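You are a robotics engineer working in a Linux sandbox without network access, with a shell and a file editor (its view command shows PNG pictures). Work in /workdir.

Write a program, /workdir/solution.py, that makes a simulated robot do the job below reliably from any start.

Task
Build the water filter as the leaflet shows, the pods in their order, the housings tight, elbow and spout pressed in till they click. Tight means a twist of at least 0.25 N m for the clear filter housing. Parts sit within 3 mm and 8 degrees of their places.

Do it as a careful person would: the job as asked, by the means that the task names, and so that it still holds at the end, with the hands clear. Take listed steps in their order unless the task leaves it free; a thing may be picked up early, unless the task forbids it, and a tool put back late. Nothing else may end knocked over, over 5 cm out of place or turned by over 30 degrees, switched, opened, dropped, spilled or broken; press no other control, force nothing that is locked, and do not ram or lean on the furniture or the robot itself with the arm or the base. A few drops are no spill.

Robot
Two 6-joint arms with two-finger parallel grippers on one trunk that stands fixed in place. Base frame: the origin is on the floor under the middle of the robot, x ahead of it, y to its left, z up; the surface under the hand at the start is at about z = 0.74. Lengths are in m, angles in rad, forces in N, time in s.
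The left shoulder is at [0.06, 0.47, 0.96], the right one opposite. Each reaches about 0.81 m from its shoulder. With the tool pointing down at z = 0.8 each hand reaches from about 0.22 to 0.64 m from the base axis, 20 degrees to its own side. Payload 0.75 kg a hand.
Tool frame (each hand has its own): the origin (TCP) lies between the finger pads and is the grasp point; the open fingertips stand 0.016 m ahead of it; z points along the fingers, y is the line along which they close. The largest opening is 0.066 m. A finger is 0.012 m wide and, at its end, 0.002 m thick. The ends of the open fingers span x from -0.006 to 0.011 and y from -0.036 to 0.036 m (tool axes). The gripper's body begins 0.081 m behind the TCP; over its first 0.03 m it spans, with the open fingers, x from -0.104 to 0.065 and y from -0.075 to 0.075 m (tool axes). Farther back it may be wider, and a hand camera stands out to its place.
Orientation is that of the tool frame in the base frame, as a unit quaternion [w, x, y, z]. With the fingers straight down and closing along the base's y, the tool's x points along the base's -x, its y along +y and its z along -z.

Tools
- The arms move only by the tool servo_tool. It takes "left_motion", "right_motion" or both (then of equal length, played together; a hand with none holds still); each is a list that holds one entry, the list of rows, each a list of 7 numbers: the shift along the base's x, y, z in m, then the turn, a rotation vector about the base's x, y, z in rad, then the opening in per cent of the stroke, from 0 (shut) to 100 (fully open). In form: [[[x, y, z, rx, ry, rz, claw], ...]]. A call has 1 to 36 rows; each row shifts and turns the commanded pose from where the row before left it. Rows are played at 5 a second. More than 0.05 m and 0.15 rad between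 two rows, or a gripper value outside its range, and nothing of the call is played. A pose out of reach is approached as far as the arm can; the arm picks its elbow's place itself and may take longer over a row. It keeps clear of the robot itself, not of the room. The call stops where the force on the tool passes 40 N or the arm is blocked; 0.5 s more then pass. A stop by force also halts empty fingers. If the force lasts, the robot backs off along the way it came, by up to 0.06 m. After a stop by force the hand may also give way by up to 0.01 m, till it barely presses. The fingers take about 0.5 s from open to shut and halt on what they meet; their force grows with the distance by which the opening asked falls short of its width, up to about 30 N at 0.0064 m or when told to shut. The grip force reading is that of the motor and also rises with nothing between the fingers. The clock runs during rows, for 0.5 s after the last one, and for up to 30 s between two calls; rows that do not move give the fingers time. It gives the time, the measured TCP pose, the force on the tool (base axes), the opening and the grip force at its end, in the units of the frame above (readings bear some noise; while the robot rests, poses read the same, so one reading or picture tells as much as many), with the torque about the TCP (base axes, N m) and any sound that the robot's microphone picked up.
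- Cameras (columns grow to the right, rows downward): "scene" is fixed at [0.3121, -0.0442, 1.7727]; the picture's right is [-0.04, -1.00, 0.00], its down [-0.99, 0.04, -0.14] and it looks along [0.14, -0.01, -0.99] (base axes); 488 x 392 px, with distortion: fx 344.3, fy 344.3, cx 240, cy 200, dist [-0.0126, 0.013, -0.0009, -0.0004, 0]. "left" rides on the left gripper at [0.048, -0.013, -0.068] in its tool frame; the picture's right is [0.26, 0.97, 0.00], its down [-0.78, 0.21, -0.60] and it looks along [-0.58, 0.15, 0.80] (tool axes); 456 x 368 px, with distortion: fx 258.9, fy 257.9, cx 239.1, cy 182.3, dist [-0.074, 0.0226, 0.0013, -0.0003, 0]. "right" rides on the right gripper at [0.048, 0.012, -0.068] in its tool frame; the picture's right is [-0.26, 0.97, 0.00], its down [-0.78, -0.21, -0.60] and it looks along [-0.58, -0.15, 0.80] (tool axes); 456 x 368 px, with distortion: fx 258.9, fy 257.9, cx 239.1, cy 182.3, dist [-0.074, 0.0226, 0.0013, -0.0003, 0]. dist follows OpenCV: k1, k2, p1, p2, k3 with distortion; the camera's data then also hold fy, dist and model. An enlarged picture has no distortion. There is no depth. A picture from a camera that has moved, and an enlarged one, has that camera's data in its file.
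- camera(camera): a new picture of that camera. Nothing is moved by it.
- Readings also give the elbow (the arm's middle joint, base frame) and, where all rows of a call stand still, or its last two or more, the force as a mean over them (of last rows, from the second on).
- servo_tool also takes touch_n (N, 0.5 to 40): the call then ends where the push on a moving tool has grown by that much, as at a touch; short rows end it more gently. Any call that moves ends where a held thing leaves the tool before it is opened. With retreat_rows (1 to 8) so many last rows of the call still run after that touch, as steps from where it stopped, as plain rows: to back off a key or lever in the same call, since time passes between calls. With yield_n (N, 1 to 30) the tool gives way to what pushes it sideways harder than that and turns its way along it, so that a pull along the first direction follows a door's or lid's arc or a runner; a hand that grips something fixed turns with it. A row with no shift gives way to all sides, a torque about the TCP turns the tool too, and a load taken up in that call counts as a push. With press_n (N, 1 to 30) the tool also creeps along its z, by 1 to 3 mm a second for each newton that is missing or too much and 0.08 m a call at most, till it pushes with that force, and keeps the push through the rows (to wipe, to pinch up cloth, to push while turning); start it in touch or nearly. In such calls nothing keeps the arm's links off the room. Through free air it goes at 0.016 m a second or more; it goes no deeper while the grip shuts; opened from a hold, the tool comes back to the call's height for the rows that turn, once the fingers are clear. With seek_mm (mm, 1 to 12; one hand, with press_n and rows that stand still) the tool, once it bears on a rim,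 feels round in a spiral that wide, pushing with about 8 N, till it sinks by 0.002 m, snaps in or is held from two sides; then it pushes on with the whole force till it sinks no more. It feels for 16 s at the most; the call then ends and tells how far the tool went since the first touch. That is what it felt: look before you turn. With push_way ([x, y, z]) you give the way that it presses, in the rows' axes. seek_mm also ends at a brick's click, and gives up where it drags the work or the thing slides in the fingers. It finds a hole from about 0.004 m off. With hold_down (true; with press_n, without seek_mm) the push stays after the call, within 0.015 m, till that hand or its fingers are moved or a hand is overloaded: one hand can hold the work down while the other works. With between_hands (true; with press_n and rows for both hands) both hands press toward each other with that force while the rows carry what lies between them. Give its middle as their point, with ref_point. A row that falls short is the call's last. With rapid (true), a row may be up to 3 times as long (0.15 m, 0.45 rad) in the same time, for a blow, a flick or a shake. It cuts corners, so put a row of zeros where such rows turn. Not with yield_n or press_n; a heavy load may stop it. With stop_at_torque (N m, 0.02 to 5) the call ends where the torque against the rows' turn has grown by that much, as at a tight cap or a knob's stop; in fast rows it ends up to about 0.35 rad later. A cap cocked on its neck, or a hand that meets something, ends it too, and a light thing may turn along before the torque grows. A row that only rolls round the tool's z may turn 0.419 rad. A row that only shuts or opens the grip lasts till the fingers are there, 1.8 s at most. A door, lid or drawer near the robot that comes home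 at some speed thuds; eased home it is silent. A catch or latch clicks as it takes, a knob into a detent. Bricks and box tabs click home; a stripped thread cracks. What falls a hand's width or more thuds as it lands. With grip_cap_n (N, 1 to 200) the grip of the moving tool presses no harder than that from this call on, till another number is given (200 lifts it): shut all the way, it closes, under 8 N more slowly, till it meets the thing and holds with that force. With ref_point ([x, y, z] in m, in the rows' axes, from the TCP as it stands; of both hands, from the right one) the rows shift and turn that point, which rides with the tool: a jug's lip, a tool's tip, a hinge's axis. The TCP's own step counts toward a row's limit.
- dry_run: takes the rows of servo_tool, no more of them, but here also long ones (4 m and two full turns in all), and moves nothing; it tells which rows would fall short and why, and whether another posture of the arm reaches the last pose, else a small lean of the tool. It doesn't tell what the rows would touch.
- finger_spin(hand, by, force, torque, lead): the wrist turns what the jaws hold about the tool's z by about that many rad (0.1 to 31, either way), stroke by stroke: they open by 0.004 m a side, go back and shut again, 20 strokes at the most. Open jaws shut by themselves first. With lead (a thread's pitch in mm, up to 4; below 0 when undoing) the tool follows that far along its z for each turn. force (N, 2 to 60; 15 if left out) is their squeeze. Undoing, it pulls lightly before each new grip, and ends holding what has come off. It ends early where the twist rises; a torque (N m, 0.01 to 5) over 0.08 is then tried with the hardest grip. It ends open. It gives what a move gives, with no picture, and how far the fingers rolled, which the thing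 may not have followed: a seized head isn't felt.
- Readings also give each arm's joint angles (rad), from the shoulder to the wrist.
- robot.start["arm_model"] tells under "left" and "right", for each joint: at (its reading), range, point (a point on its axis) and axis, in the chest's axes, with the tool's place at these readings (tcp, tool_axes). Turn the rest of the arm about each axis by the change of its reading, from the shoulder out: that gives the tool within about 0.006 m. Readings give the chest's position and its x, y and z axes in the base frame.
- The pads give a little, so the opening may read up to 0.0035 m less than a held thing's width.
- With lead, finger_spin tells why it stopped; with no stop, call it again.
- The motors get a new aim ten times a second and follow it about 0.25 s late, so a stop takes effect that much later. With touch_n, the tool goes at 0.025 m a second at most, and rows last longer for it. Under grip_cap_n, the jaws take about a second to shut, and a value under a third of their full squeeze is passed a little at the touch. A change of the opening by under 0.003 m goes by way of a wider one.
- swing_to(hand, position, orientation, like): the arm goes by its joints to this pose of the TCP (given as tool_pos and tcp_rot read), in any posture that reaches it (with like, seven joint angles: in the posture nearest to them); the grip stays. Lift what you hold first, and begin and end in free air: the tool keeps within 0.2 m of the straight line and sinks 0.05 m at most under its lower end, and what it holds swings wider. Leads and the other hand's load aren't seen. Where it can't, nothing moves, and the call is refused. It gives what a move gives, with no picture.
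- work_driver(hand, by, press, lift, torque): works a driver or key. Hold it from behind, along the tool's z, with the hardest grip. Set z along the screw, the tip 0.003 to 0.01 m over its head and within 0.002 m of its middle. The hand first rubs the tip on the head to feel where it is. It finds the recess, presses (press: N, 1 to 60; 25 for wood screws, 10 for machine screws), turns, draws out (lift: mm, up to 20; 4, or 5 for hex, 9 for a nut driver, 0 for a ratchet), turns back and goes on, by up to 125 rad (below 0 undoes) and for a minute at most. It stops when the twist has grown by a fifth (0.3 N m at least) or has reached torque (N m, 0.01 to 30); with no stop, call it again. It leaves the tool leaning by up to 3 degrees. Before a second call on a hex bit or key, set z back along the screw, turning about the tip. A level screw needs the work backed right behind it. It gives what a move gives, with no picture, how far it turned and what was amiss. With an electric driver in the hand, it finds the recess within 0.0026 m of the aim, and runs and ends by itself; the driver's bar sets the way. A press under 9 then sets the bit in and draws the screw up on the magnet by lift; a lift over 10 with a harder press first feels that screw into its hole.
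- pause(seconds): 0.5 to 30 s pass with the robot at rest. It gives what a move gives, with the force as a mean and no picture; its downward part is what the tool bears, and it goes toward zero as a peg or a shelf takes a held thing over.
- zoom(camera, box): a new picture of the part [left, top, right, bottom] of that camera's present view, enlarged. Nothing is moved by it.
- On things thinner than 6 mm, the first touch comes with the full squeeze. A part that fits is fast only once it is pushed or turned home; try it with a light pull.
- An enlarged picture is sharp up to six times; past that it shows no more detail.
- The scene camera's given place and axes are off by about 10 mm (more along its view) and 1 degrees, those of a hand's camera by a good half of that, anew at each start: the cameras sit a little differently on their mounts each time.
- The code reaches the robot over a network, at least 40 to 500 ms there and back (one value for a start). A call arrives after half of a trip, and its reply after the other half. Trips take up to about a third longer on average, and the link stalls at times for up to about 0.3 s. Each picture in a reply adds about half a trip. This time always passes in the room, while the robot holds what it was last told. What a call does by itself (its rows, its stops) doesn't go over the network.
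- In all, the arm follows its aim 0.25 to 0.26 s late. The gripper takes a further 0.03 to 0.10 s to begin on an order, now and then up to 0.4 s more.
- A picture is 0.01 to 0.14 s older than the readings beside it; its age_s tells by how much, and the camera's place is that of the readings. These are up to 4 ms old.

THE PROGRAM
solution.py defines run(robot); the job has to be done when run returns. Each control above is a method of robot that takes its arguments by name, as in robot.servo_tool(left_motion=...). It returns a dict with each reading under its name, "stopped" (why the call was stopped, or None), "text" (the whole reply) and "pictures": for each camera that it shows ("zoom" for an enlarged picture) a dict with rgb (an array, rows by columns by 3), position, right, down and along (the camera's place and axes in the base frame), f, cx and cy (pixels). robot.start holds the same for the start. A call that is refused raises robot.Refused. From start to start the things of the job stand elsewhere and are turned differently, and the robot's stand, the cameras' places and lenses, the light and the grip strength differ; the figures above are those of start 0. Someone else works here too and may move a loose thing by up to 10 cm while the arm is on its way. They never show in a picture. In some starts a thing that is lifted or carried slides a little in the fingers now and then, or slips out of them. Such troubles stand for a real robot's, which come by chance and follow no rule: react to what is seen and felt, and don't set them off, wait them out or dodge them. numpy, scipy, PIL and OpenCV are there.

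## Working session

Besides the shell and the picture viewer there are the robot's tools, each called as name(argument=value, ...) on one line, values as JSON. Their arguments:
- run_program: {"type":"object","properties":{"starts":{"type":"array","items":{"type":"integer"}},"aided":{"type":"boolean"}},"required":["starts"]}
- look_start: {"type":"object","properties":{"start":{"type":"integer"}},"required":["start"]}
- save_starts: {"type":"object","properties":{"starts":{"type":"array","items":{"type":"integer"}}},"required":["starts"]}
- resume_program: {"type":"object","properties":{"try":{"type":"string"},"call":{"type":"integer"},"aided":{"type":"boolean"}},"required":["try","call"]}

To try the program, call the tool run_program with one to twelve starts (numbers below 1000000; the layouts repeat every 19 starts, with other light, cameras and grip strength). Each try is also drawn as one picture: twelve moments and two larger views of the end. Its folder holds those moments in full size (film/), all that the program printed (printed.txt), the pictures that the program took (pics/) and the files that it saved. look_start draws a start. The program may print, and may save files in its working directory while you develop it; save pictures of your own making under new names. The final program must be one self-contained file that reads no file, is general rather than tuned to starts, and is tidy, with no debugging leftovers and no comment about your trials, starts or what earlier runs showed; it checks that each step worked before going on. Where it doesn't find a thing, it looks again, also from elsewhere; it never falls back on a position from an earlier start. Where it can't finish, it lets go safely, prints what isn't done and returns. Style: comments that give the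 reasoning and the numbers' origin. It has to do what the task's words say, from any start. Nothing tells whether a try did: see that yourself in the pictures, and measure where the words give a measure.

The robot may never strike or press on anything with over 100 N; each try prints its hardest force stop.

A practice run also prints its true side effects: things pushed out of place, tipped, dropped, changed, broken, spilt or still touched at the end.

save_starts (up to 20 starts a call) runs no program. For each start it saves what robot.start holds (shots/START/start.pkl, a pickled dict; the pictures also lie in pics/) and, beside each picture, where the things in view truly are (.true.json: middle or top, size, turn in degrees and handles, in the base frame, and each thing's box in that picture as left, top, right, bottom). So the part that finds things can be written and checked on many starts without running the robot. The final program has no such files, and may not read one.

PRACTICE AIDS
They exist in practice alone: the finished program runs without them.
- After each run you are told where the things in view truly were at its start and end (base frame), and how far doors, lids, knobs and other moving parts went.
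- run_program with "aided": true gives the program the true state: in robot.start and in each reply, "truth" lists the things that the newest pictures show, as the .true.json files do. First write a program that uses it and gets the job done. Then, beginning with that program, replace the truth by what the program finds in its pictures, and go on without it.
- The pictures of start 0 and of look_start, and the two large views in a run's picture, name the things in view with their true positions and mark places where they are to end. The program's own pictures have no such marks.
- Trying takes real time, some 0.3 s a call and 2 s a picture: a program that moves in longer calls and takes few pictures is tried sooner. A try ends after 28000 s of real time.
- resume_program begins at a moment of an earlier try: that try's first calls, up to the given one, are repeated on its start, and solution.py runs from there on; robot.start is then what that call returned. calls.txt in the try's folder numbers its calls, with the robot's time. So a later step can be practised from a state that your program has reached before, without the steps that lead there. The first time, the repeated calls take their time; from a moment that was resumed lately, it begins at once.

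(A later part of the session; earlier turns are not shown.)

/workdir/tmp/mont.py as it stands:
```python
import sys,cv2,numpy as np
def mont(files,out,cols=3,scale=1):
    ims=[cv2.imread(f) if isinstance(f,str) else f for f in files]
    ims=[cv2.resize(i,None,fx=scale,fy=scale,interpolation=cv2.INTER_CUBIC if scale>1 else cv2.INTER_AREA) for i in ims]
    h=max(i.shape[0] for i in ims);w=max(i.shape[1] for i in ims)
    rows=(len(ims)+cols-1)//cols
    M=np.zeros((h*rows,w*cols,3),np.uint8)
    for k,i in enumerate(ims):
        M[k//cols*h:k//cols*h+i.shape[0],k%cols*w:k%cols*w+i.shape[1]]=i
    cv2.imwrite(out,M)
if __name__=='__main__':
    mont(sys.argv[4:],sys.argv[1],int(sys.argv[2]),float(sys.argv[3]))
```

View /workdir/tmp/a.png

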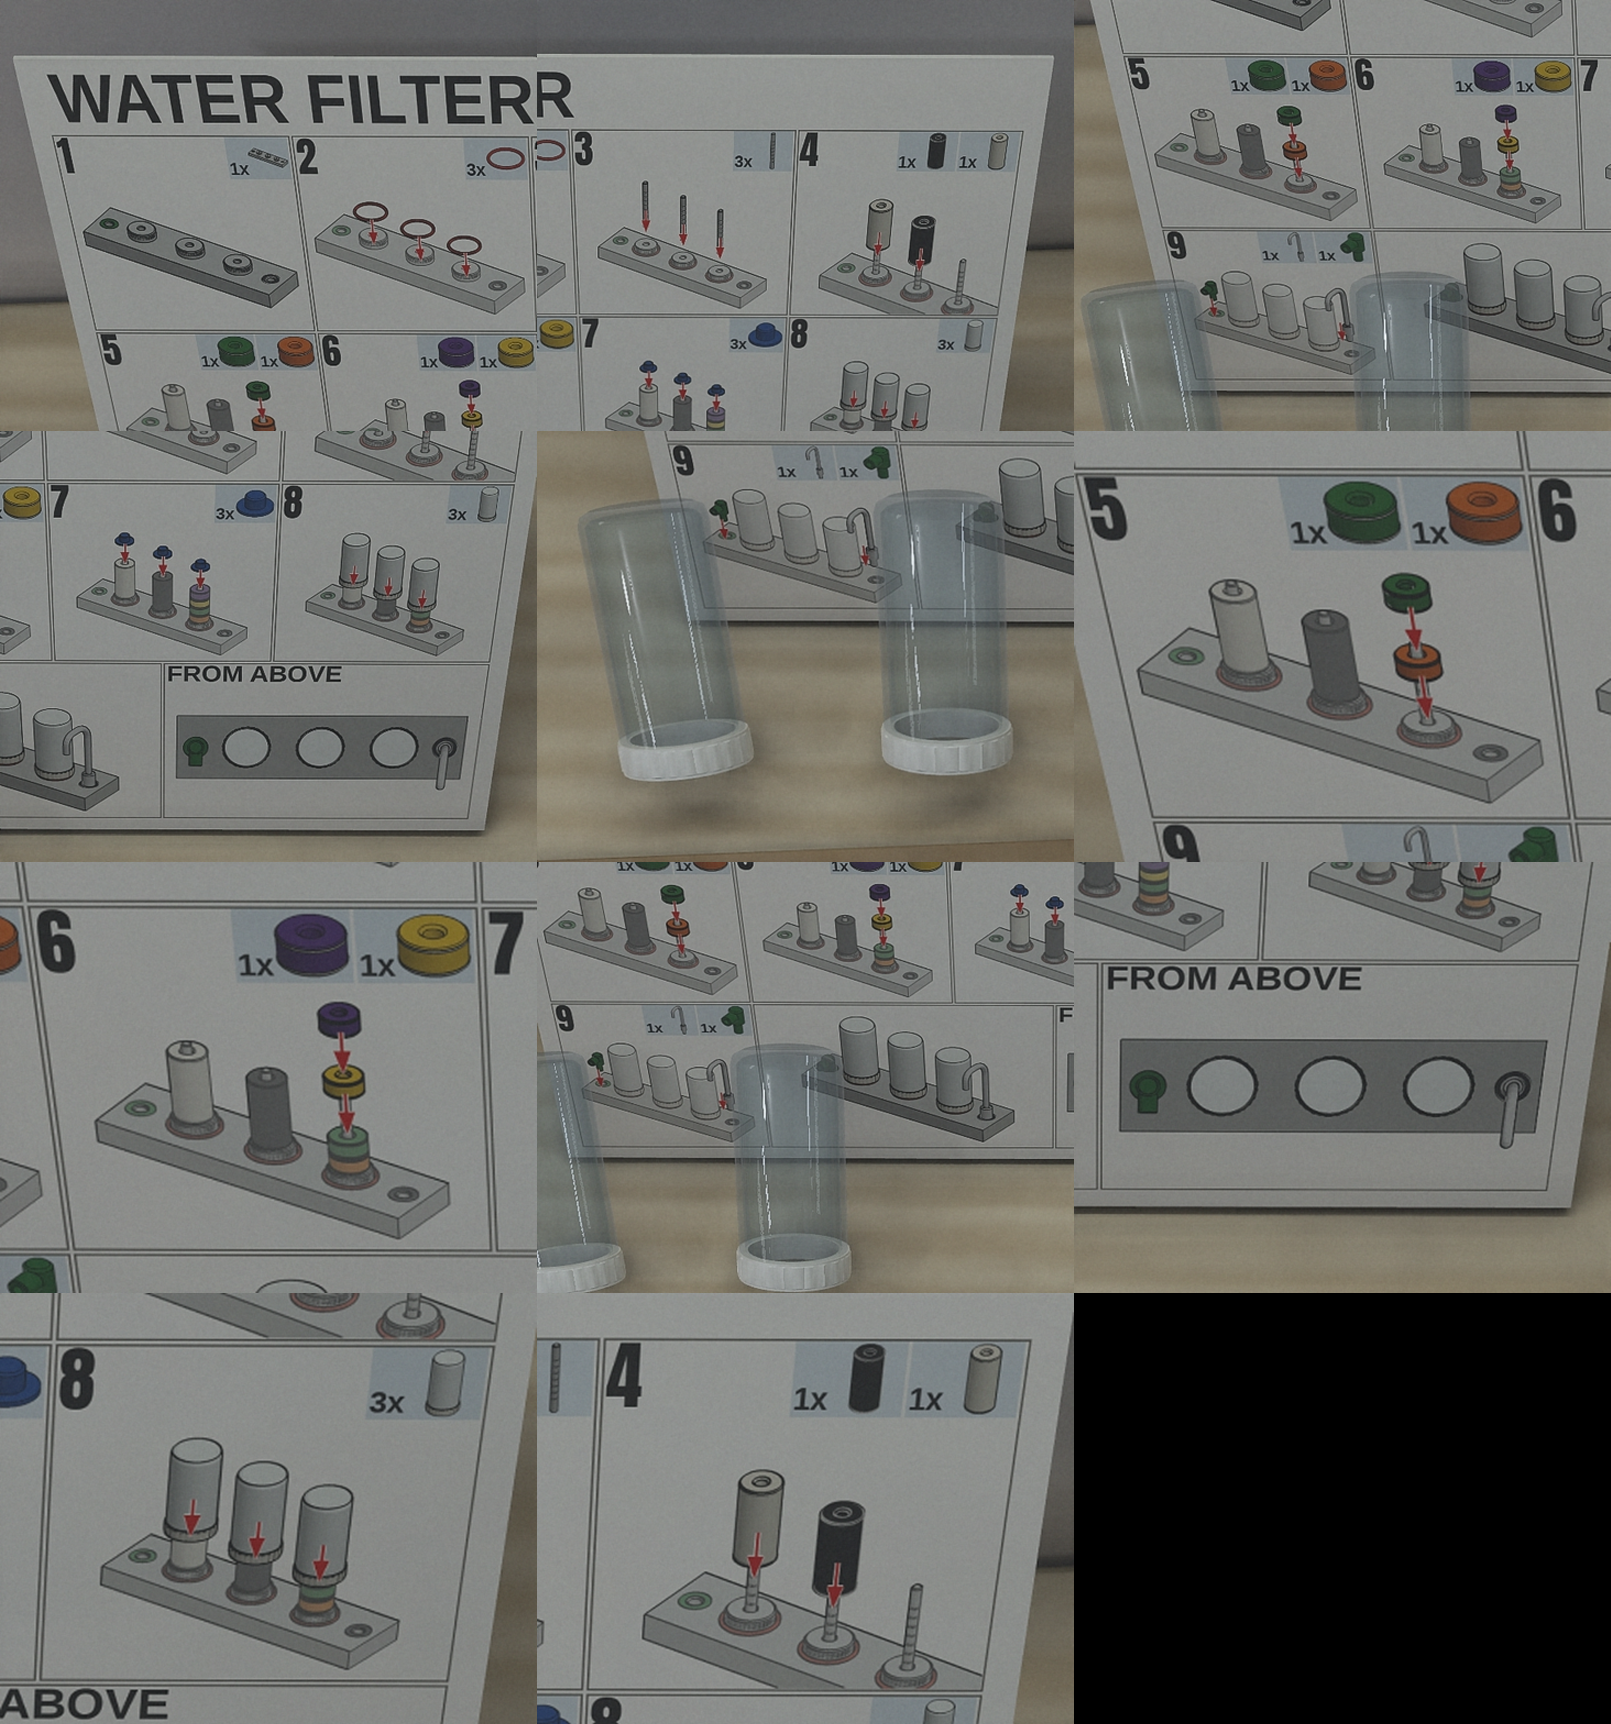

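View /workdir/tmp/b.png

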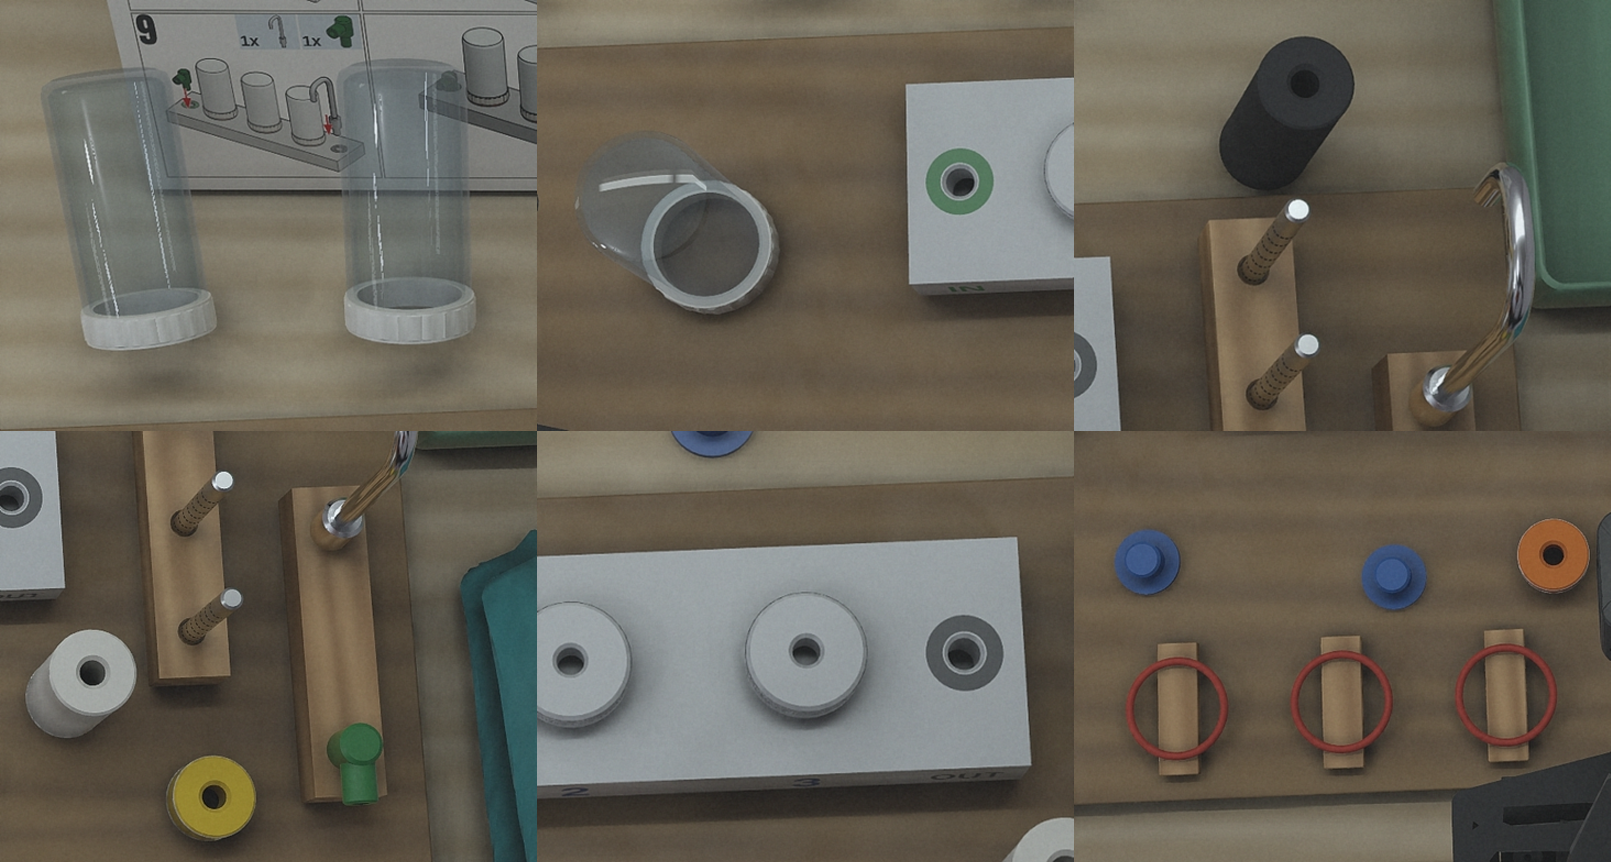

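View /workdir/runs/002_start0/film.png

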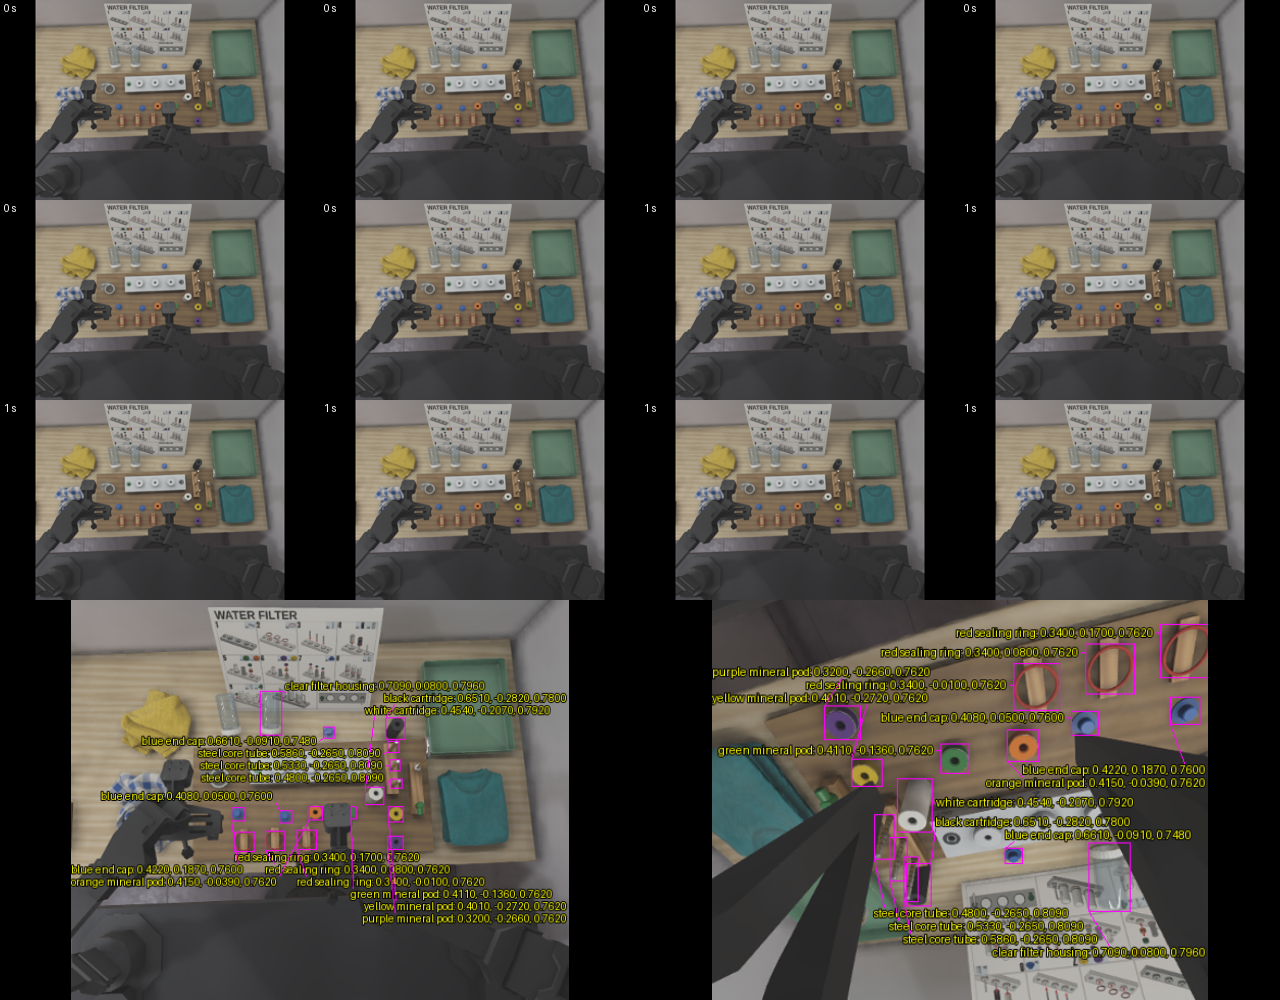

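```bash
cd /workdir; cat > solution.py <<'E'
import numpy as np, time, os, sys
def run(robot):
    print(os.getcwd(), os.listdir('.'), os.cpu_count(), sys.version)
    def mv(rows,**k):
        t=time.time()
        r=robot.servo_tool(right_motion=[rows],**k)
        print(np.round(np.sum(rows,0)[:6],4),k,'->',r['time_s'],r['right_tool_pos'],r['right_tcp_rot'],r['right_ft_force'],r['right_wrist_torque'],r['right_grip_width'],r['right_joint angles'],list(r['pictures']),round(time.time()-t,1))
        return r
    Z=[0,0,0,0,0,0,100]
    r=mv([Z]); print(r['text'])
    mv([Z])
    mv([[0.02,-0.03,-0.02,0,0,0,100]]*4)
    mv([Z]);mv([Z]*5)
    for i in range(5): mv([[0.001,0,0,0,0,0,100]])
    for i in range(5): mv([[-0.001,0,0,0,0,0,100]])
    for i in range(4): mv([[0,0,0.002,0,0,0,100]])
    for i in range(4): mv([[0,0,-0.002,0,0,0,100]])
    mv([[0,0,0,0,0,0,50]])
    mv([[0,0,0,0,0,0,0]])
    t=time.time()
    print(robot.dry_run(right_motion=[[[0.2,0.17,-0.1,0,0,0,100]]])['text'],time.time()-t)
    t=time.time()
    print(robot.pause(seconds=1)['text'],time.time()-t)
    t=time.time()
    print(robot.swing_to(hand='right',position=[0.35,-0.3,1.0],orientation=[0,0,1,0])['text'],time.time()-t)
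    t=time.time()
    print(robot.swing_to(hand='right',position=[0.352,-0.3,1.0],orientation=[0,0,1,0])['text'][:200],time.time()-t)
    t=time.time()
    r=robot.camera(camera='right');print(r['text'],time.time()-t)
    t=time.time()
    r=robot.zoom(camera='right',box=[150,80,350,240]);print(r['text'],time.time()-t)
E
```

```text
(no output)
```

run_program(starts=[0])

```text
start 0: the program ran to its end; ended at 24 s after 31 calls; force stops 0; side effects: none; picture: runs/003_start0/film.png
truly, at the start (base frame, m): red sealing ring middle [0.34, 0.17, 0.762], turned -90.0 degrees; steel core tube middle [0.48, -0.265, 0.809], turned -90.0 degrees; blue end cap middle [0.408, 0.05, 0.76], turned -2.0 degrees; red sealing ring middle [0.34, 0.08, 0.762], turned -90.0 degrees; steel core tube middle [0.533, -0.265, 0.809], turned -90.0 degrees; blue end cap middle [0.661, -0.091, 0.748], turned 107.0 degrees; red sealing ring middle [0.34, -0.01, 0.762], turned -90.0 degrees; steel core tube middle [0.586, -0.265, 0.809], turned -90.0 degrees; blue end cap middle [0.422, 0.187, 0.76], turned -47.0 degrees; white cartridge middle [0.454, -0.207, 0.792], turned -115.0 degrees; black cartridge middle [0.651, -0.282, 0.78], turned -22.0 degrees; orange mineral pod middle [0.415, -0.039, 0.762], turned -53.0 degrees; green mineral pod middle [0.411, -0.136, 0.762], turned 149.0 degrees; yellow mineral pod middle [0.401, -0.272, 0.762], turned 3.0 degrees; purple mineral pod middle [0.32, -0.266, 0.762], turned -38.0 degrees; clear filter housing middle [0.709, 0.08, 0.796], turned -21.0 degrees
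truly, at the end (base frame, m): red sealing ring middle [0.34, 0.17, 0.762], turned -90.0 degrees; steel core tube middle [0.48, -0.265, 0.809], turned -90.0 degrees; blue end cap middle [0.408, 0.05, 0.76], turned -2.0 degrees; red sealing ring middle [0.34, 0.08, 0.762], turned -90.0 degrees; steel core tube middle [0.533, -0.265, 0.809], turned -90.0 degrees; blue end cap middle [0.661, -0.091, 0.748], turned 107.0 degrees; red sealing ring middle [0.34, -0.01, 0.762], turned -90.0 degrees; steel core tube middle [0.586, -0.265, 0.809], turned -90.0 degrees; blue end cap middle [0.422, 0.187, 0.76], turned -47.0 degrees; white cartridge middle [0.454, -0.207, 0.792], turned -115.0 degrees; black cartridge middle [0.651, -0.282, 0.78], turned -22.0 degrees; orange mineral pod middle [0.415, -0.039, 0.762], turned -53.0 degrees; green mineral pod middle [0.411, -0.136, 0.762], turned 149.0 degrees; yellow mineral pod middle [0.401, -0.272, 0.762], turned 3.0 degrees; purple mineral pod middle [0.32, -0.266, 0.762], turned -38.0 degrees; clear filter housing middle [0.709, 0.08, 0.796], turned -21.0 degrees
007, -0.003, 1.0, -0.006] [3.7, 3.3, 1.3] [-0.06, 0.03, 0.09] 0.0659 [0.735, 0.178, 0.0, 1.621, 0.0, 1.361, 0.73] [] 0.6
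[0 0 0 0 0 0] {} -> 19.9 [0.357, -0.2019, 0.9773] [-0.007, -0.003, 1.0, -0.006] [2.9, 1.8, -0.2] [0.01, 0.0, 0.01] 0.0331 [0.735, 0.176, 0.0, 1.621, 0.0, 1.361, 0.73] [] 0.8
[0 0 0 0 0 0] {} -> 20.9 [0.357, -0.202, 0.9773] [-0.007, -0.003, 1.0, -0.006] [1.9, 2.6, -0.4] [0.0, 0.07, -0.03] 0.0 [0.735, 0.176, 0.0, 1.621, 0.0, 1.361, 0.73] [] 0.8
right hand would fall short: row 1 (row 1: the arm is stretched; short by 0.081 m and 0.0 rad; no clear posture reaches the last pose from here) 0.24699616432189941
time_s: 22.5
left_tool_pos: [0.3619, 0.2091, 1.0458]
left_tcp_rot: [-0.008, 0.001, 1.0, 0.006]
left_ft_force: [0.4, 0.1, -1.1]
left_mean force: [0.06, -0.22, 0.2]
left_wrist_torque: [0.04, 0.01, 0.01]
left_grip_width: 0.0659
left_grasp_force: 0.0
left_joint angles: [0.712, 0.147, 0.0, 1.433, 0.002, 1.581, 0.709]
left_elbow: [0.138, 0.4029, 1.2479]
right_tool_pos: [0.3569, -0.202, 0.9773]
right_tcp_rot: [-0.007, -0.002, 1.0, -0.006]
right_ft_force: [1.5, 2.3, 0.4]
right_mean force: [2.46, 2.04, 0.35]
right_wrist_torque: [0.0, 0.0, -0.01]
right_grip_width: 0.0
right_grasp_force: 23.9
right_joint angles: [0.735, 0.176, 0.0, 1.621, 0.0, 1.361, 0.73]
right_elbow: [0.1429, -0.395, 1.245]
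chest position: [-0.0001, -0.0, 0.9599]
chest axes: [[1.0, 0.0, 0.0], [0.0, 1.0, 0.0], [0.0, 0.0, 1.0]] 1.7349419593811035
time_s: 23.5
left_tool_pos: [0.3619, 0.209, 1.0458]
left_tcp_rot: [-0.008, 0.001, 1.0, 0.006]
left_ft_force: [-0.5, 0.2, 0.1]
left_wrist_torque: [0.02, -0.02, 0.04]
left_grip_width: 0.0659
left_grasp_force: 0.2
left_joint angles: [0.712, 0.147, 0.0, 1.433, 0.002, 1.581, 0.709]
left_elbow: [0.138, 0.4029, 1.2479]
right_tool_pos: [0.3499, -0.2985, 0.9927]
right_tcp_rot: [-0.008, 0.0, 1.0, -0.005]
right_ft_force: [4.1, 3.5, 0.6]
right_wrist_torque: [-0.02, -0.06, -0.06]
right_grip_width: 0.0
right_grasp_force: 23.7
right_joint angles: [0.534, -0.037, 0.0, 1.84, 0.0, 1.356, 0.534]
right_elbow: [0.102, -0.4449, 1.2621]
chest position: [-0.0001, -0.0, 0.9599]
chest axes: [[1.0, 0.0, 0.0], [0.0, 1.0, 0.0], [0.0, 0.0, 1.0]] 0.8345232009887695
time_s: 24.3
left_tool_pos: [0.3619, 0.2091, 1.0458]
left_tcp_rot: [-0.008, 0.001, 1.0, 0.006]
left_ft_force: [0.5, 0.1, 0.2]
left_wrist_torque: [0.04, 0.01, 0.01]
left_grip_width: 0.0659
left_grasp_f 0.6442127227783203
taken 0.8034017086029053
2.23 times; it has an f, cx and cy of its own 0.5861940383911133
```

```bash
cd /workdir; cat runs/003*/printed.txt; ls runs/003*/pics | wc -l; head -5 runs/003*/calls.txt
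```

```text
/workdir/runs/003_start0 ['.link', 'solution.py', 'printed.txt', 'pics'] 2 3.13.15 (main, Aug  5 2026, 12:25:43) [GCC 15.3.0]
[0 0 0 0 0 0] {} -> 0.8 [0.2767, -0.0817, 1.0567] [-0.005, -0.002, 1.0, -0.01] [-0.3, -1.4, -1.1] [0.07, -0.04, -0.02] 0.0659 [1.061, 0.319, 0.0, 1.15, 0.0, 1.695, 1.058] [] 0.7
time_s: 0.8
left_tool_pos: [0.3617, 0.2091, 1.0458]
left_tcp_rot: [-0.008, 0.001, 1.0, 0.007]
left_ft_force: [0.4, -0.5, 0.3]
left_mean force: [-0.22, -0.09, -0.05]
left_wrist_torque: [0.07, 0.04, 0.0]
left_grip_width: 0.0659
left_grasp_force: 0.1
left_joint angles: [0.712, 0.147, 0.0, 1.433, 0.0, 1.583, 0.709]
left_elbow: [0.138, 0.4029, 1.2479]
right_tool_pos: [0.2767, -0.0817, 1.0567]
right_tcp_rot: [-0.005, -0.002, 1.0, -0.01]
right_ft_force: [-0.3, -1.4, -1.1]
right_mean force: [-0.79, -1.56, -0.97]
right_wrist_torque: [0.07, -0.04, -0.02]
right_grip_width: 0.0659
right_grasp_force: 0.2
right_joint angles: [1.061, 0.319, 0.0, 1.15, 0.0, 1.695, 1.058]
right_elbow: [0.1329, -0.3379, 1.226]
right joints allow a turn about the tool's z of: [1.92, -4.014]
chest position: [-0.0001, -0.0, 0.9599]
chest axes: [[1.0, 0.0, 0.0], [0.0, 1.0, 0.0], [0.0, 0.0, 1.0]]
[0 0 0 0 0 0] {} -> 1.5 [0.2767, -0.0816, 1.0567] [-0.005, -0.002, 1.0, -0.01] [-2.0, -1.8, -1.6] [0.09, -0.04, 0.0] 0.0659 [1.061, 0.319, 0.0, 1.15, 0.0, 1.695, 1.058] [] 0.7
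[ 0.08 -0.12 -0.08  0.    0.    0.  ] {} -> 2.9 [0.357, -0.1998, 0.9742] [-0.011, 0.0, 1.0, -0.011] [5.4, 6.3, 1.6] [-0.03, 0.06, -0.05] 0.0659 [0.738, 0.194, 0.0, 1.609, 0.0, 1.37, 0.738] [] 1.2
[0 0 0 0 0 0] {} -> 3.6 [0.3567, -0.1999, 0.9736] [-0.009, -0.001, 1.0, -0.009] [5.6, 5.3, 0.6] [-0.1, 0.06, -0.02] 0.0659 [0.738, 0.187, 0.0, 1.62, 0.0, 1.36, 0.735] [] 0.7
[0 0 0 0 0 0] {} -> 5.2 [0.3566, -0.2, 0.9736] [-0.009, -0.001, 1.0, -0.009] [5.2, 4.8, 0.4] [-0.06, 0.0, -0.03] 0.0659 [0.738, 0.187, 0.0, 1.62, 0.0, 1.36, 0.735] [] 1.2
[0.001 0.    0.    0.    0.    0.   ] {} -> 6.0 [0.3565, -0.2, 0.9736] [-0.009, -0.001, 1.0, -0.009] [3.2, 3.6, 1.1] [-0.03, 0.06, -0.02] 0.0659 [0.738, 0.187, 0.0, 1.62, 0.0, 1.36, 0.735] [] 1.2
[0.001 0.    0.    0.    0.    0.   ] {} -> 6.7 [0.3564, -0.2002, 0.9737] [-0.009, -0.002, 1.0, -0.009] [1.4, 1.8, -1.5] [0.04, -0.08, -0.04] 0.0659 [0.738, 0.187, 0.0, 1.62, 0.0, 1.36, 0.735] [] 0.6
[0.001 0.    0.    0.    0.    0.   ] {} -> 7.5 [0.3564, -0.2004, 0.9738] [-0.01, -0.003, 1.0, -0.009] [1.1, 0.3, -3.1] [0.07, -0.08, -0.06] 0.0659 [0.738, 0.187, 0.0, 1.62, 0.0, 1.361, 0.733] [] 0.7
[0.001 0.    0.    0.    0.    0.   ] {} -> 8.3 [0.3571, -0.2014, 0.9741] [-0.01, -0.003, 1.0, -0.009] [-1.2, -0.6, -2.0] [0.04, -0.07, -0.09] 0.0659 [0.735, 0.187, 0.0, 1.62, 0.0, 1.361, 0.73] [] 0.7
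[0.001 0.    0.    0.    0.    0.   ] {} -> 9.0 [0.3572, -0.2017, 0.9742] [-0.009, -0.003, 1.0, -0.01] [-2.4, -0.9, -3.7] [0.08, -0.06, -0.08] 0.0659 [0.735, 0.187, 0.0, 1.62, 0.0, 1.363, 0.73] [] 0.7
[-0.001  0.     0.     0.     0.     0.   ] {} -> 9.8 [0.3573, -0.2017, 0.9744] [-0.01, -0.003, 1.0, -0.009] [0.3, 0.1, -2.3] [0.01, -0.03, -0.04] 0.0659 [0.735, 0.187, 0.0, 1.62, 0.0, 1.363, 0.73] [] 0.6
[-0.001  0.     0.     0.     0.     0.   ] {} -> 10.6 [0.3574, -0.2017, 0.9745] [-0.01, -0.003, 1.0, -0.009] [1.5, 1.0, -1.4] [0.06, -0.07, -0.05] 0.0659 [0.735, 0.187, 0.0, 1.62, 0.0, 1.363, 0.73] [] 0.6
[-0.001  0.     0.     0.     0.     0.   ] {} -> 11.3 [0.3574, -0.2017, 0.9746] [-0.01, -0.003, 1.0, -0.009] [3.1, 2.6, -1.7] [0.01, -0.02, 0.03] 0.0659 [0.735, 0.187, 0.0, 1.62, 0.0, 1.363, 0.73] [] 1.1
[-0.001  0.     0.     0.     0.     0.   ] {} -> 12.1 [0.3574, -0.2017, 0.9746] [-0.01, -0.003, 1.0, -0.009] [4.9, 3.1, -0.2] [-0.02, 0.0, 0.0] 0.0659 [0.735, 0.185, 0.0, 1.62, 0.0, 1.363, 0.73] [] 0.6
[-0.001  0.     0.     0.     0.     0.   ] {} -> 12.8 [0.3574, -0.2016, 0.9752] [-0.009, -0.003, 1.0, -0.008] [5.9, 4.3, 0.2] [0.02, 0.06, 0.04] 0.0659 [0.735, 0.183, 0.0, 1.62, 0.0, 1.363, 0.73] [] 0.7
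[0.    0.    0.002 0.    0.    0.   ] {} -> 13.6 [0.3569, -0.202, 0.9756] [-0.01, -0.002, 1.0, -0.009] [3.3, 2.7, -0.3] [0.06, -0.04, 0.05] 0.0659 [0.735, 0.182, 0.0, 1.62, 0.0, 1.365, 0.73] [] 0.7
[0.    0.    0.002 0.    0.    0.   ] {} -> 14.4 [0.3561, -0.2029, 0.9762] [-0.011, -0.002, 1.0, -0.011] [1.7, 1.9, -0.8] [0.04, -0.05, 0.05] 0.0659 [0.735, 0.182, 0.0, 1.62, 0.0, 1.37, 0.73] [] 0.6
[0.    0.    0.002 0.    0.    0.   ] {} -> 15.1 [0.3549, -0.2036, 0.9772] [-0.012, -0.002, 1.0, -0.011] [1.6, 1.1, -2.7] [0.04, -0.05, 0.02] 0.0659 [0.735, 0.178, 0.0, 1.62, 0.0, 1.377, 0.73] [] 0.6
[0.    0.    0.002 0.    0.    0.   ] {} -> 15.9 [0.3545, -0.204, 0.9775] [-0.013, -0.002, 1.0, -0.012] [0.9, 0.6, -4.2] [0.05, -0.07, 0.08] 0.0659 [0.735, 0.178, 0.0, 1.62, 0.0, 1.381, 0.73] [] 0.6
[ 0.     0.    -0.002  0.     0.     0.   ] {} -> 16.7 [0.3556, -0.2035, 0.9789] [-0.011, -0.002, 1.0, -0.011] [1.0, 1.0, -1.5] [-0.05, 0.09, 0.03] 0.0659 [0.735, 0.178, 0.0, 1.616, 0.0, 1.381, 0.73] [] 1.1
[ 0.     0.    -0.002  0.     0.     0.   ] {} -> 17.4 [0.3562, -0.2026, 0.979] [-0.01, -0.002, 1.0, -0.009] [2.1, 1.8, 0.5] [-0.08, 0.06, 0.03] 0.0659 [0.735, 0.178, 0.0, 1.616, 0.0, 1.375, 0.73] [] 0.6
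[ 0.     0.    -0.002  0.     0.     0.   ] {} -> 18.2 [0.3571, -0.2018, 0.979] [-0.007, -0.002, 1.0, -0.007] [4.1, 3.4, 1.4] [-0.04, 0.08, 0.03] 0.0659 [0.735, 0.178, 0.0, 1.616, 0.0, 1.368, 0.73] [] 0.6
[ 0.     0.    -0.002  0.     0.     0.   ] {} -> 19.0 [0.357, -0.2019, 0.9774] [-0.007, -0.003, 1.0, -0.006] [3.7, 3.3, 1.3] [-0.06, 0.03, 0.09] 0.0659 [0.735, 0.178, 0.0, 1.621, 0.0, 1.361, 0.73] [] 0.6
[0 0 0 0 0 0] {} -> 19.9 [0.357, -0.2019, 0.9773] [-0.007, -0.003, 1.0, -0.006] [2.9, 1.8, -0.2] [0.01, 0.0, 0.01] 0.0331 [0.735, 0.176, 0.0, 1.621, 0.0, 1.361, 0.73] [] 0.8
[0 0 0 0 0 0] {} -> 20.9 [0.357, -0.202, 0.9773] [-0.007, -0.003, 1.0, -0.006] [1.9, 2.6, -0.4] [0.0, 0.07, -0.03] 0.0 [0.735, 0.176, 0.0, 1.621, 0.0, 1.361, 0.73] [] 0.8
right hand would fall short: row 1 (row 1: the arm is stretched; short by 0.081 m and 0.0 rad; no clear posture reaches the last pose from here) 0.24699616432189941
time_s: 22.5
left_tool_pos: [0.3619, 0.2091, 1.0458]
left_tcp_rot: [-0.008, 0.001, 1.0, 0.006]
left_ft_force: [0.4, 0.1, -1.1]
left_mean force: [0.06, -0.22, 0.2]
left_wrist_torque: [0.04, 0.01, 0.01]
left_grip_width: 0.0659
left_grasp_force: 0.0
left_joint angles: [0.712, 0.147, 0.0, 1.433, 0.002, 1.581, 0.709]
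left_elbow: [0.138, 0.4029, 1.2479]
right_tool_pos: [0.3569, -0.202, 0.9773]
right_tcp_rot: [-0.007, -0.002, 1.0, -0.006]
right_ft_force: [1.5, 2.3, 0.4]
right_mean force: [2.46, 2.04, 0.35]
right_wrist_torque: [0.0, 0.0, -0.01]
right_grip_width: 0.0
right_grasp_force: 23.9
right_joint angles: [0.735, 0.176, 0.0, 1.621, 0.0, 1.361, 0.73]
right_elbow: [0.1429, -0.395, 1.245]
chest position: [-0.0001, -0.0, 0.9599]
chest axes: [[1.0, 0.0, 0.0], [0.0, 1.0, 0.0], [0.0, 0.0, 1.0]] 1.7349419593811035
time_s: 23.5
left_tool_pos: [0.3619, 0.209, 1.0458]
left_tcp_rot: [-0.008, 0.001, 1.0, 0.006]
left_ft_force: [-0.5, 0.2, 0.1]
left_wrist_torque: [0.02, -0.02, 0.04]
left_grip_width: 0.0659
left_grasp_force: 0.2
left_joint angles: [0.712, 0.147, 0.0, 1.433, 0.002, 1.581, 0.709]
left_elbow: [0.138, 0.4029, 1.2479]
right_tool_pos: [0.3499, -0.2985, 0.9927]
right_tcp_rot: [-0.008, 0.0, 1.0, -0.005]
right_ft_force: [4.1, 3.5, 0.6]
right_wrist_torque: [-0.02, -0.06, -0.06]
right_grip_width: 0.0
right_grasp_force: 23.7
right_joint angles: [0.534, -0.037, 0.0, 1.84, 0.0, 1.356, 0.534]
right_elbow: [0.102, -0.4449, 1.2621]
chest position: [-0.0001, -0.0, 0.9599]
chest axes: [[1.0, 0.0, 0.0], [0.0, 1.0, 0.0], [0.0, 0.0, 1.0]] 0.8345232009887695
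time_s: 24.3
left_tool_pos: [0.3619, 0.2091, 1.0458]
left_tcp_rot: [-0.008, 0.001, 1.0, 0.006]
left_ft_force: [0.5, 0.1, 0.2]
left_wrist_torque: [0.04, 0.01, 0.01]
left_grip_width: 0.0659
left_grasp_f 0.6442127227783203
taken 0.8034017086029053
2.23 times; it has an f, cx and cy of its own 0.5861940383911133
10
1 0.8 s servo_tool
2 1.5 s servo_tool
3 2.9 s servo_tool
4 3.6 s servo_tool
5 5.2 s servo_tool
```

```bash
cd /workdir; mkdir -p src
cat > src/kin.py <<'E'
import numpy as np
from scipy.spatial.transform import Rotation

X, Y, Z = np.eye(3)


def unit(v):
    v = np.asarray(v, float)
    return v / (np.linalg.norm(v, axis=-1, keepdims=True) + 1e-12)


def rot(v):
    x, y, z = v
    a = np.sqrt(x * x + y * y + z * z)
    K = np.array([[0, -z, y], [z, 0, -x], [-y, x, 0]], float)
    if a < 1e-9:
        return np.eye(3) + K
    return np.eye(3) + np.sin(a) / a * K + (1 - np.cos(a)) / a ** 2 * K @ K


def rotvec(R):
    return Rotation.from_matrix(R).as_rotvec()


def pose(R=None, p=(0, 0, 0)):
    T = np.eye(4)
    if R is not None:
        T[:3, :3] = R
    T[:3, 3] = p
    return T


def inv(T):
    return pose(T[:3, :3].T, -T[:3, :3].T @ T[:3, 3])


def apply(T, p):
    return np.asarray(p, float) @ T[:3, :3].T + T[:3, 3]


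def wrap(a):
    return (a + np.pi) % (2 * np.pi) - np.pi
E
cat > tmp/k.py <<'E'
import sys;sys.path.insert(0,'src')
from kin import *
import pickle
np.set_printoptions(precision=4,suppress=True,linewidth=150)
for s in (0,1,5):
  d=pickle.load(open(f'shots/{s}/start.pkl','rb'))
  for h in ('left','right'):
    m=d['arm_model'][h]
    T=np.eye(4);P=[];A=[]
    for j in (0,1,3,4,5,6):
        p=np.array(m['point'][j]);a=unit(m['axis'][j])
        P.append(apply(T,p));A.append(T[:3,:3]@a)
        R=rot(-a*m['at'][j]);T=T@pose(R,p-R@p)
    if s==0 or h=='left':
      print(h);print(np.hstack([P,A]));print(apply(T,m['tcp']),(T[:3,:3]@np.array(m['tool_axes']).T).T.ravel())
for s in range(19):
  d=pickle.load(open(f'shots/{s}/start.pkl','rb'))
  for h in ('left',):
    m=d['arm_model'][h];p=d['pictures'][h]
    T=pose(np.array(m['tool_axes']).T,d[h+'_tool_pos'])
    C=inv(T)@pose(np.array([p['right'],p['down'],p['along']]).T,p['position'])
    if s<6:print(s,C[:3,3],C[:3,2],C[:3,0],p['f'],p['fy'],p['cx'],p['cy'],p['dist'])
E
python3 tmp/k.py
```

```text
left
[[ 0.06    0.47   -0.048   0.      0.     -1.    ]
 [ 0.06    0.47    0.      0.0001  1.      0.    ]
 [ 0.1196  0.47    0.3     0.0001  1.     -0.    ]
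 [ 0.1196  0.47    0.4999 -0.0001  0.     -1.    ]
 [ 0.1196  0.47    0.6     0.      1.     -0.    ]
 [ 0.1196  0.47    0.7047 -0.0001  0.     -1.    ]]
[0.1195 0.47   0.7997] [ 1.     -0.0008  0.0007  0.0008  1.     -0.     -0.0007 -0.      1.    ]
right
[[ 0.06   -0.47   -0.0481  0.      0.      1.    ]
 [ 0.06   -0.47    0.     -0.      1.      0.    ]
 [ 0.1195 -0.47    0.3    -0.      1.     -0.    ]
 [ 0.1195 -0.47    0.5     0.0001 -0.      1.    ]
 [ 0.1195 -0.47    0.6     0.      1.     -0.    ]
 [ 0.1196 -0.47    0.7049  0.0001  0.      1.    ]]
[ 0.1195 -0.47    0.7998] [ 1.      0.0008  0.0007 -0.0008  1.     -0.     -0.0007  0.      1.    ]
left
[[ 0.06    0.47   -0.048   0.      0.     -1.    ]
 [ 0.06    0.47    0.     -0.      1.      0.    ]
 [ 0.1196  0.47    0.3    -0.      1.      0.    ]
 [ 0.1195  0.47    0.4999 -0.      0.     -1.    ]
 [ 0.1196  0.47    0.6     0.      1.      0.    ]
 [ 0.1196  0.47    0.7047 -0.      0.     -1.    ]]
[0.1195 0.47   0.7997] [ 1.     -0.0009  0.0008  0.0009  1.     -0.     -0.0008 -0.      1.    ]
left
[[ 0.06    0.47   -0.048   0.      0.     -1.    ]
 [ 0.06    0.47    0.      0.0001  1.      0.    ]
 [ 0.1195  0.47    0.3     0.0001  1.     -0.    ]
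 [ 0.1196  0.47    0.5001  0.     -0.     -1.    ]
 [ 0.1195  0.4701  0.6     0.0001  1.     -0.0001]
 [ 0.1195  0.4701  0.7048 -0.0001 -0.0001 -1.    ]]
[0.1195 0.47   0.7998] [ 1.     -0.0008  0.0008  0.0009  1.     -0.0001 -0.0007  0.0001  1.    ]
0 [ 0.0475 -0.0118 -0.0668] [-0.5766  0.1529  0.8025] [0.2568 0.9664 0.0005] 258.9 257.9 239.1 182.3 [-0.074   0.0226  0.0013 -0.0003  0.    ]
1 [ 0.0468 -0.0126 -0.0674] [-0.5767  0.1511  0.8029] [0.2556 0.9667 0.0017] 258.9 257.9 239.1 182.3 [-0.074   0.0226  0.0013 -0.0003  0.    ]
2 [ 0.0452 -0.0123 -0.0633] [-0.5768  0.1528  0.8026] [0.257  0.9664 0.0009] 258.9 257.9 239.1 182.3 [-0.074   0.0226  0.0013 -0.0003  0.    ]
3 [ 0.0478 -0.0132 -0.0668] [-0.5781  0.1516  0.8017] [0.2553 0.9669 0.0014] 258.9 257.9 239.1 182.3 [-0.074   0.0226  0.0013 -0.0003  0.    ]
4 [ 0.0476 -0.0134 -0.0673] [-0.5768  0.1523  0.8025] [ 0.2553  0.9669 -0.    ] 258.9 257.9 239.1 182.3 [-0.074   0.0226  0.0013 -0.0003  0.    ]
5 [ 0.0473 -0.0119 -0.0666] [-0.5762  0.152   0.8031] [ 0.2544  0.9671 -0.0005] 258.9 257.9 239.1 182.3 [-0.074   0.0226  0.0013 -0.0003  0.    ]
```

```bash
cd /workdir; cat >> src/kin.py <<'E'


UPPER = np.array([0.05955, 0.0, 0.3])
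FORE, HAND = 0.3, 0.1998
SHOULDER = {"left": np.array([0.06, 0.47, 0.96]), "right": np.array([0.06, -0.47, 0.96])}
Q_LOW = np.array([-3.054, -1.815, 0.035, -3.054, -1.832, -3.054])
Q_HIGH = np.array([3.054, 1.221, 3.106, 3.054, 2.199, 3.054])


def ry(a):
    c, s = np.cos(a), np.sin(a)
    return np.array([[c, 0, s], [0, 1, 0], [-s, 0, c]])


def rz(a):
    c, s = np.cos(a), np.sin(a)
    return np.array([[c, -s, 0], [s, c, 0], [0, 0, 1]])


def chain(side, q):
    R1 = rz(q[0]); R2 = R1 @ ry(q[1]); R3 = R2 @ ry(q[2]); R4 = R3 @ rz(q[3]); R5 = R4 @ ry(q[4]); R6 = R5 @ rz(q[5])
    s = SHOULDER[side]; e = s + R2 @ UPPER; w = e + FORE * R3[:, 2]
    return np.array([s, s, e, w, w, w]), np.array([Z, R1[:, 1], R1[:, 1], R3[:, 2], R4[:, 1], R5[:, 2]]), pose(R6, w + HAND * R6[:, 2])


def fk(side, q):
    return chain(side, q)[2]


def ik(side, T, near=None):
    w = T[:3, 3] - HAND * T[:3, 2] - SHOULDER[side]
    q1 = np.arctan2(w[1], w[0]); r = np.hypot(w[0], w[1])
    a = np.linalg.norm(UPPER); kink = np.arctan2(UPPER[0], UPPER[2])
    c = (r * r + w[2] ** 2 - a * a - FORE ** 2) / (2 * a * FORE)
    if abs(c) > 1:
        return None
    bend = np.arccos(c)
    q2 = np.arctan2(r, w[2]) - np.arctan2(FORE * np.sin(bend), a + FORE * np.cos(bend)) - kink
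    q3 = bend + kink
    M = (rz(q1) @ ry(q2 + q3)).T @ T[:3, :3]
    q5 = np.arctan2(np.hypot(M[0, 2], M[1, 2]), M[2, 2])
    q4, q6 = np.arctan2(M[1, 2], M[0, 2]), np.arctan2(M[2, 1], -M[2, 0])
    both = [np.array([q1, q2, q3, q4, q5, q6]), np.array([q1, q2, q3, wrap(q4 + np.pi), -q5, wrap(q6 + np.pi)])]
    near = np.zeros(6) if near is None else near
    return min(both, key=lambda q: np.abs(q - near)[3:].sum())


def leaning(heading, tilt, roll=0.0):
    return rz(heading) @ ry(np.pi - tilt) @ rz(roll)
E
cat > src/xarm.py <<'E'
from kin import *
import pickle
np.set_printoptions(precision=4,suppress=True,linewidth=170)
def quat(T):
    x,y,z,w=Rotation.from_matrix(T[:3,:3]).as_quat(); return [w,x,y,z]
def read(side,r):
    q=np.array(r[side+'_joint angles'])[[0,1,3,4,5,6]]*([-1,1,1,-1,1,-1] if side=='left' else 1)
    w,x,y,z=r[side+'_tcp_rot'];R=Rotation.from_quat([x,y,z,w]).as_matrix()
    P,A,T=chain(side,q)
    Jp=np.cross(A,T[:3,3]-P).T;Je=np.cross(A,P[2]-P).T*[1,1,0,0,0,0]
    J=np.vstack([np.eye(6)/6e-4,Jp/1.2e-4,A.T/1e-3])
    e=np.concatenate([np.zeros(6),(r[side+'_tool_pos']-T[:3,3])/1.2e-4,rotvec(R@T[:3,:3].T)/1e-3])
    return q+np.linalg.lstsq(J,e,rcond=None)[0]
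class Arm:
    def __init__(s,robot,side):
        s.robot=robot;s.side=side;s.r=robot.start;s.q=read(side,s.r);s.qc=s.q.copy();s.claw=100;s.log=[]
    def play(s,qs,claws=None,**k):
        rows=[];T=fk(s.side,s.qc)
        for i,q in enumerate(qs):
            U=fk(s.side,q)
            if claws is not None:s.claw=claws[i]
            rows.append([*map(float,U[:3,3]-T[:3,3]),*map(float,rotvec(U[:3,:3]@T[:3,:3].T)),float(s.claw)]);T=U
        for i in range(0,len(rows),36):
            s.r=s.robot.servo_tool(**{s.side+'_motion':[rows[i:i+36]]},**k)
            if s.r['stopped']:print('STOP',s.r['stopped']);break
        s.qc=np.array(qs[-1]);s.q=read(s.side,s.r)
        s.log.append((s.qc.copy(),s.q.copy(),{k:v for k,v in s.r.items() if k not in('pictures',)}))
        return s.r
    def goq(s,q,step=0.06,hold=1,**k):
        n=int(np.ceil(max(np.abs((q-s.qc)*[1,1,1,.7,.7,.6]).max()/step,1)))
        while True:
            qs=[s.qc+(q-s.qc)*(i+1)/n for i in range(n)]
            Ts=[fk(s.side,a) for a in [s.qc]+qs]
            if all(np.linalg.norm(a[:3,3]-b[:3,3])<0.045 and np.linalg.norm(rotvec(a[:3,:3]@b[:3,:3].T))<0.14 for a,b in zip(Ts,Ts[1:])):break
            n+=1
        return s.play(qs+[q]*hold,**k)
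    def at(s,p,tilt,yaw=0,roll=0):
        d=np.array(p)-SHOULDER[s.side]
        return pose(leaning(np.arctan2(d[1],d[0])+np.radians(yaw),np.radians(tilt),np.radians(roll)),p)
    def go(s,T,**k):
        q=ik(s.side,T,s.qc)
        if q is None: print('unreachable');return None
        return s.goq(q,**k)
    def grip(s,c,**k):
        return s.play([s.qc]*3,claws=[c]*3,**k)
E
cat > solution.py <<'E'
import sys;sys.path.insert(0,'/workdir/src')
from xarm import *
def run(robot):
    A={h:Arm(robot,h) for h in('left','right')}
    out={'start':robot.start,'pics':[],'ramp':{}}
    for h,sg in(('left',1),('right',-1)):
        A[h].go(A[h].at([0.35,0.55*sg,1.05],20))
    out['scene']=robot.camera(camera='scene')['pictures']['scene']
    rng=np.random.default_rng(1)
    for h,sg in(('left',1),('right',-1)):
        a=A[h]
        for i in range(26):
            for k in range(500):
                tgt=np.array([0.55,-0.03+0.05*sg,0.78])+rng.normal(size=3)*[.02,.04,0]
                p=np.array([rng.uniform(.33,.68),sg*rng.uniform(-.05,.3),rng.uniform(.93,1.02)])
                T=a.at(p,rng.uniform(-10,45),rng.uniform(-50,50),rng.uniform(-40,40))
                q=ik(h,T,np.zeros(6))
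                if q is None or q[2]<0.45 or q[1]>1.15 or q[4]<0.2:continue
                c=apply(T,[.047,-.012*sg,-.067]);al=T[:3,:3]@[-.577,.152*sg,.803]
                if unit(tgt-c)@al>np.cos(.3) and (unit(tgt-c)-al)@T[:3,0]>0.1:break
            else: continue
            a.goq(q,hold=2)
            r=robot.camera(camera=h)
            out['pics'].append((h,a.qc.copy(),a.q.copy(),r['pictures'][h],a.r))
            print(h,a.qc,a.qc-a.q)
        a.go(a.at([0.55,0.05*sg,0.93],35))
        q0=a.qc.copy();n=len(a.log)
        for u in list(range(1,8))+list(range(6,-8,-1))+list(range(-6,3)):
            a.play([q0+u*np.array([.003,.003,.004,.006,.006,.01])])
        out['ramp'][h]=a.log[n:]
        out['log'+h]=a.log
        a.go(a.at([0.35,0.55*sg,1.05],20))
    pickle.dump(out,open('out.pkl','wb'))
E
```

```text
(no output)
```

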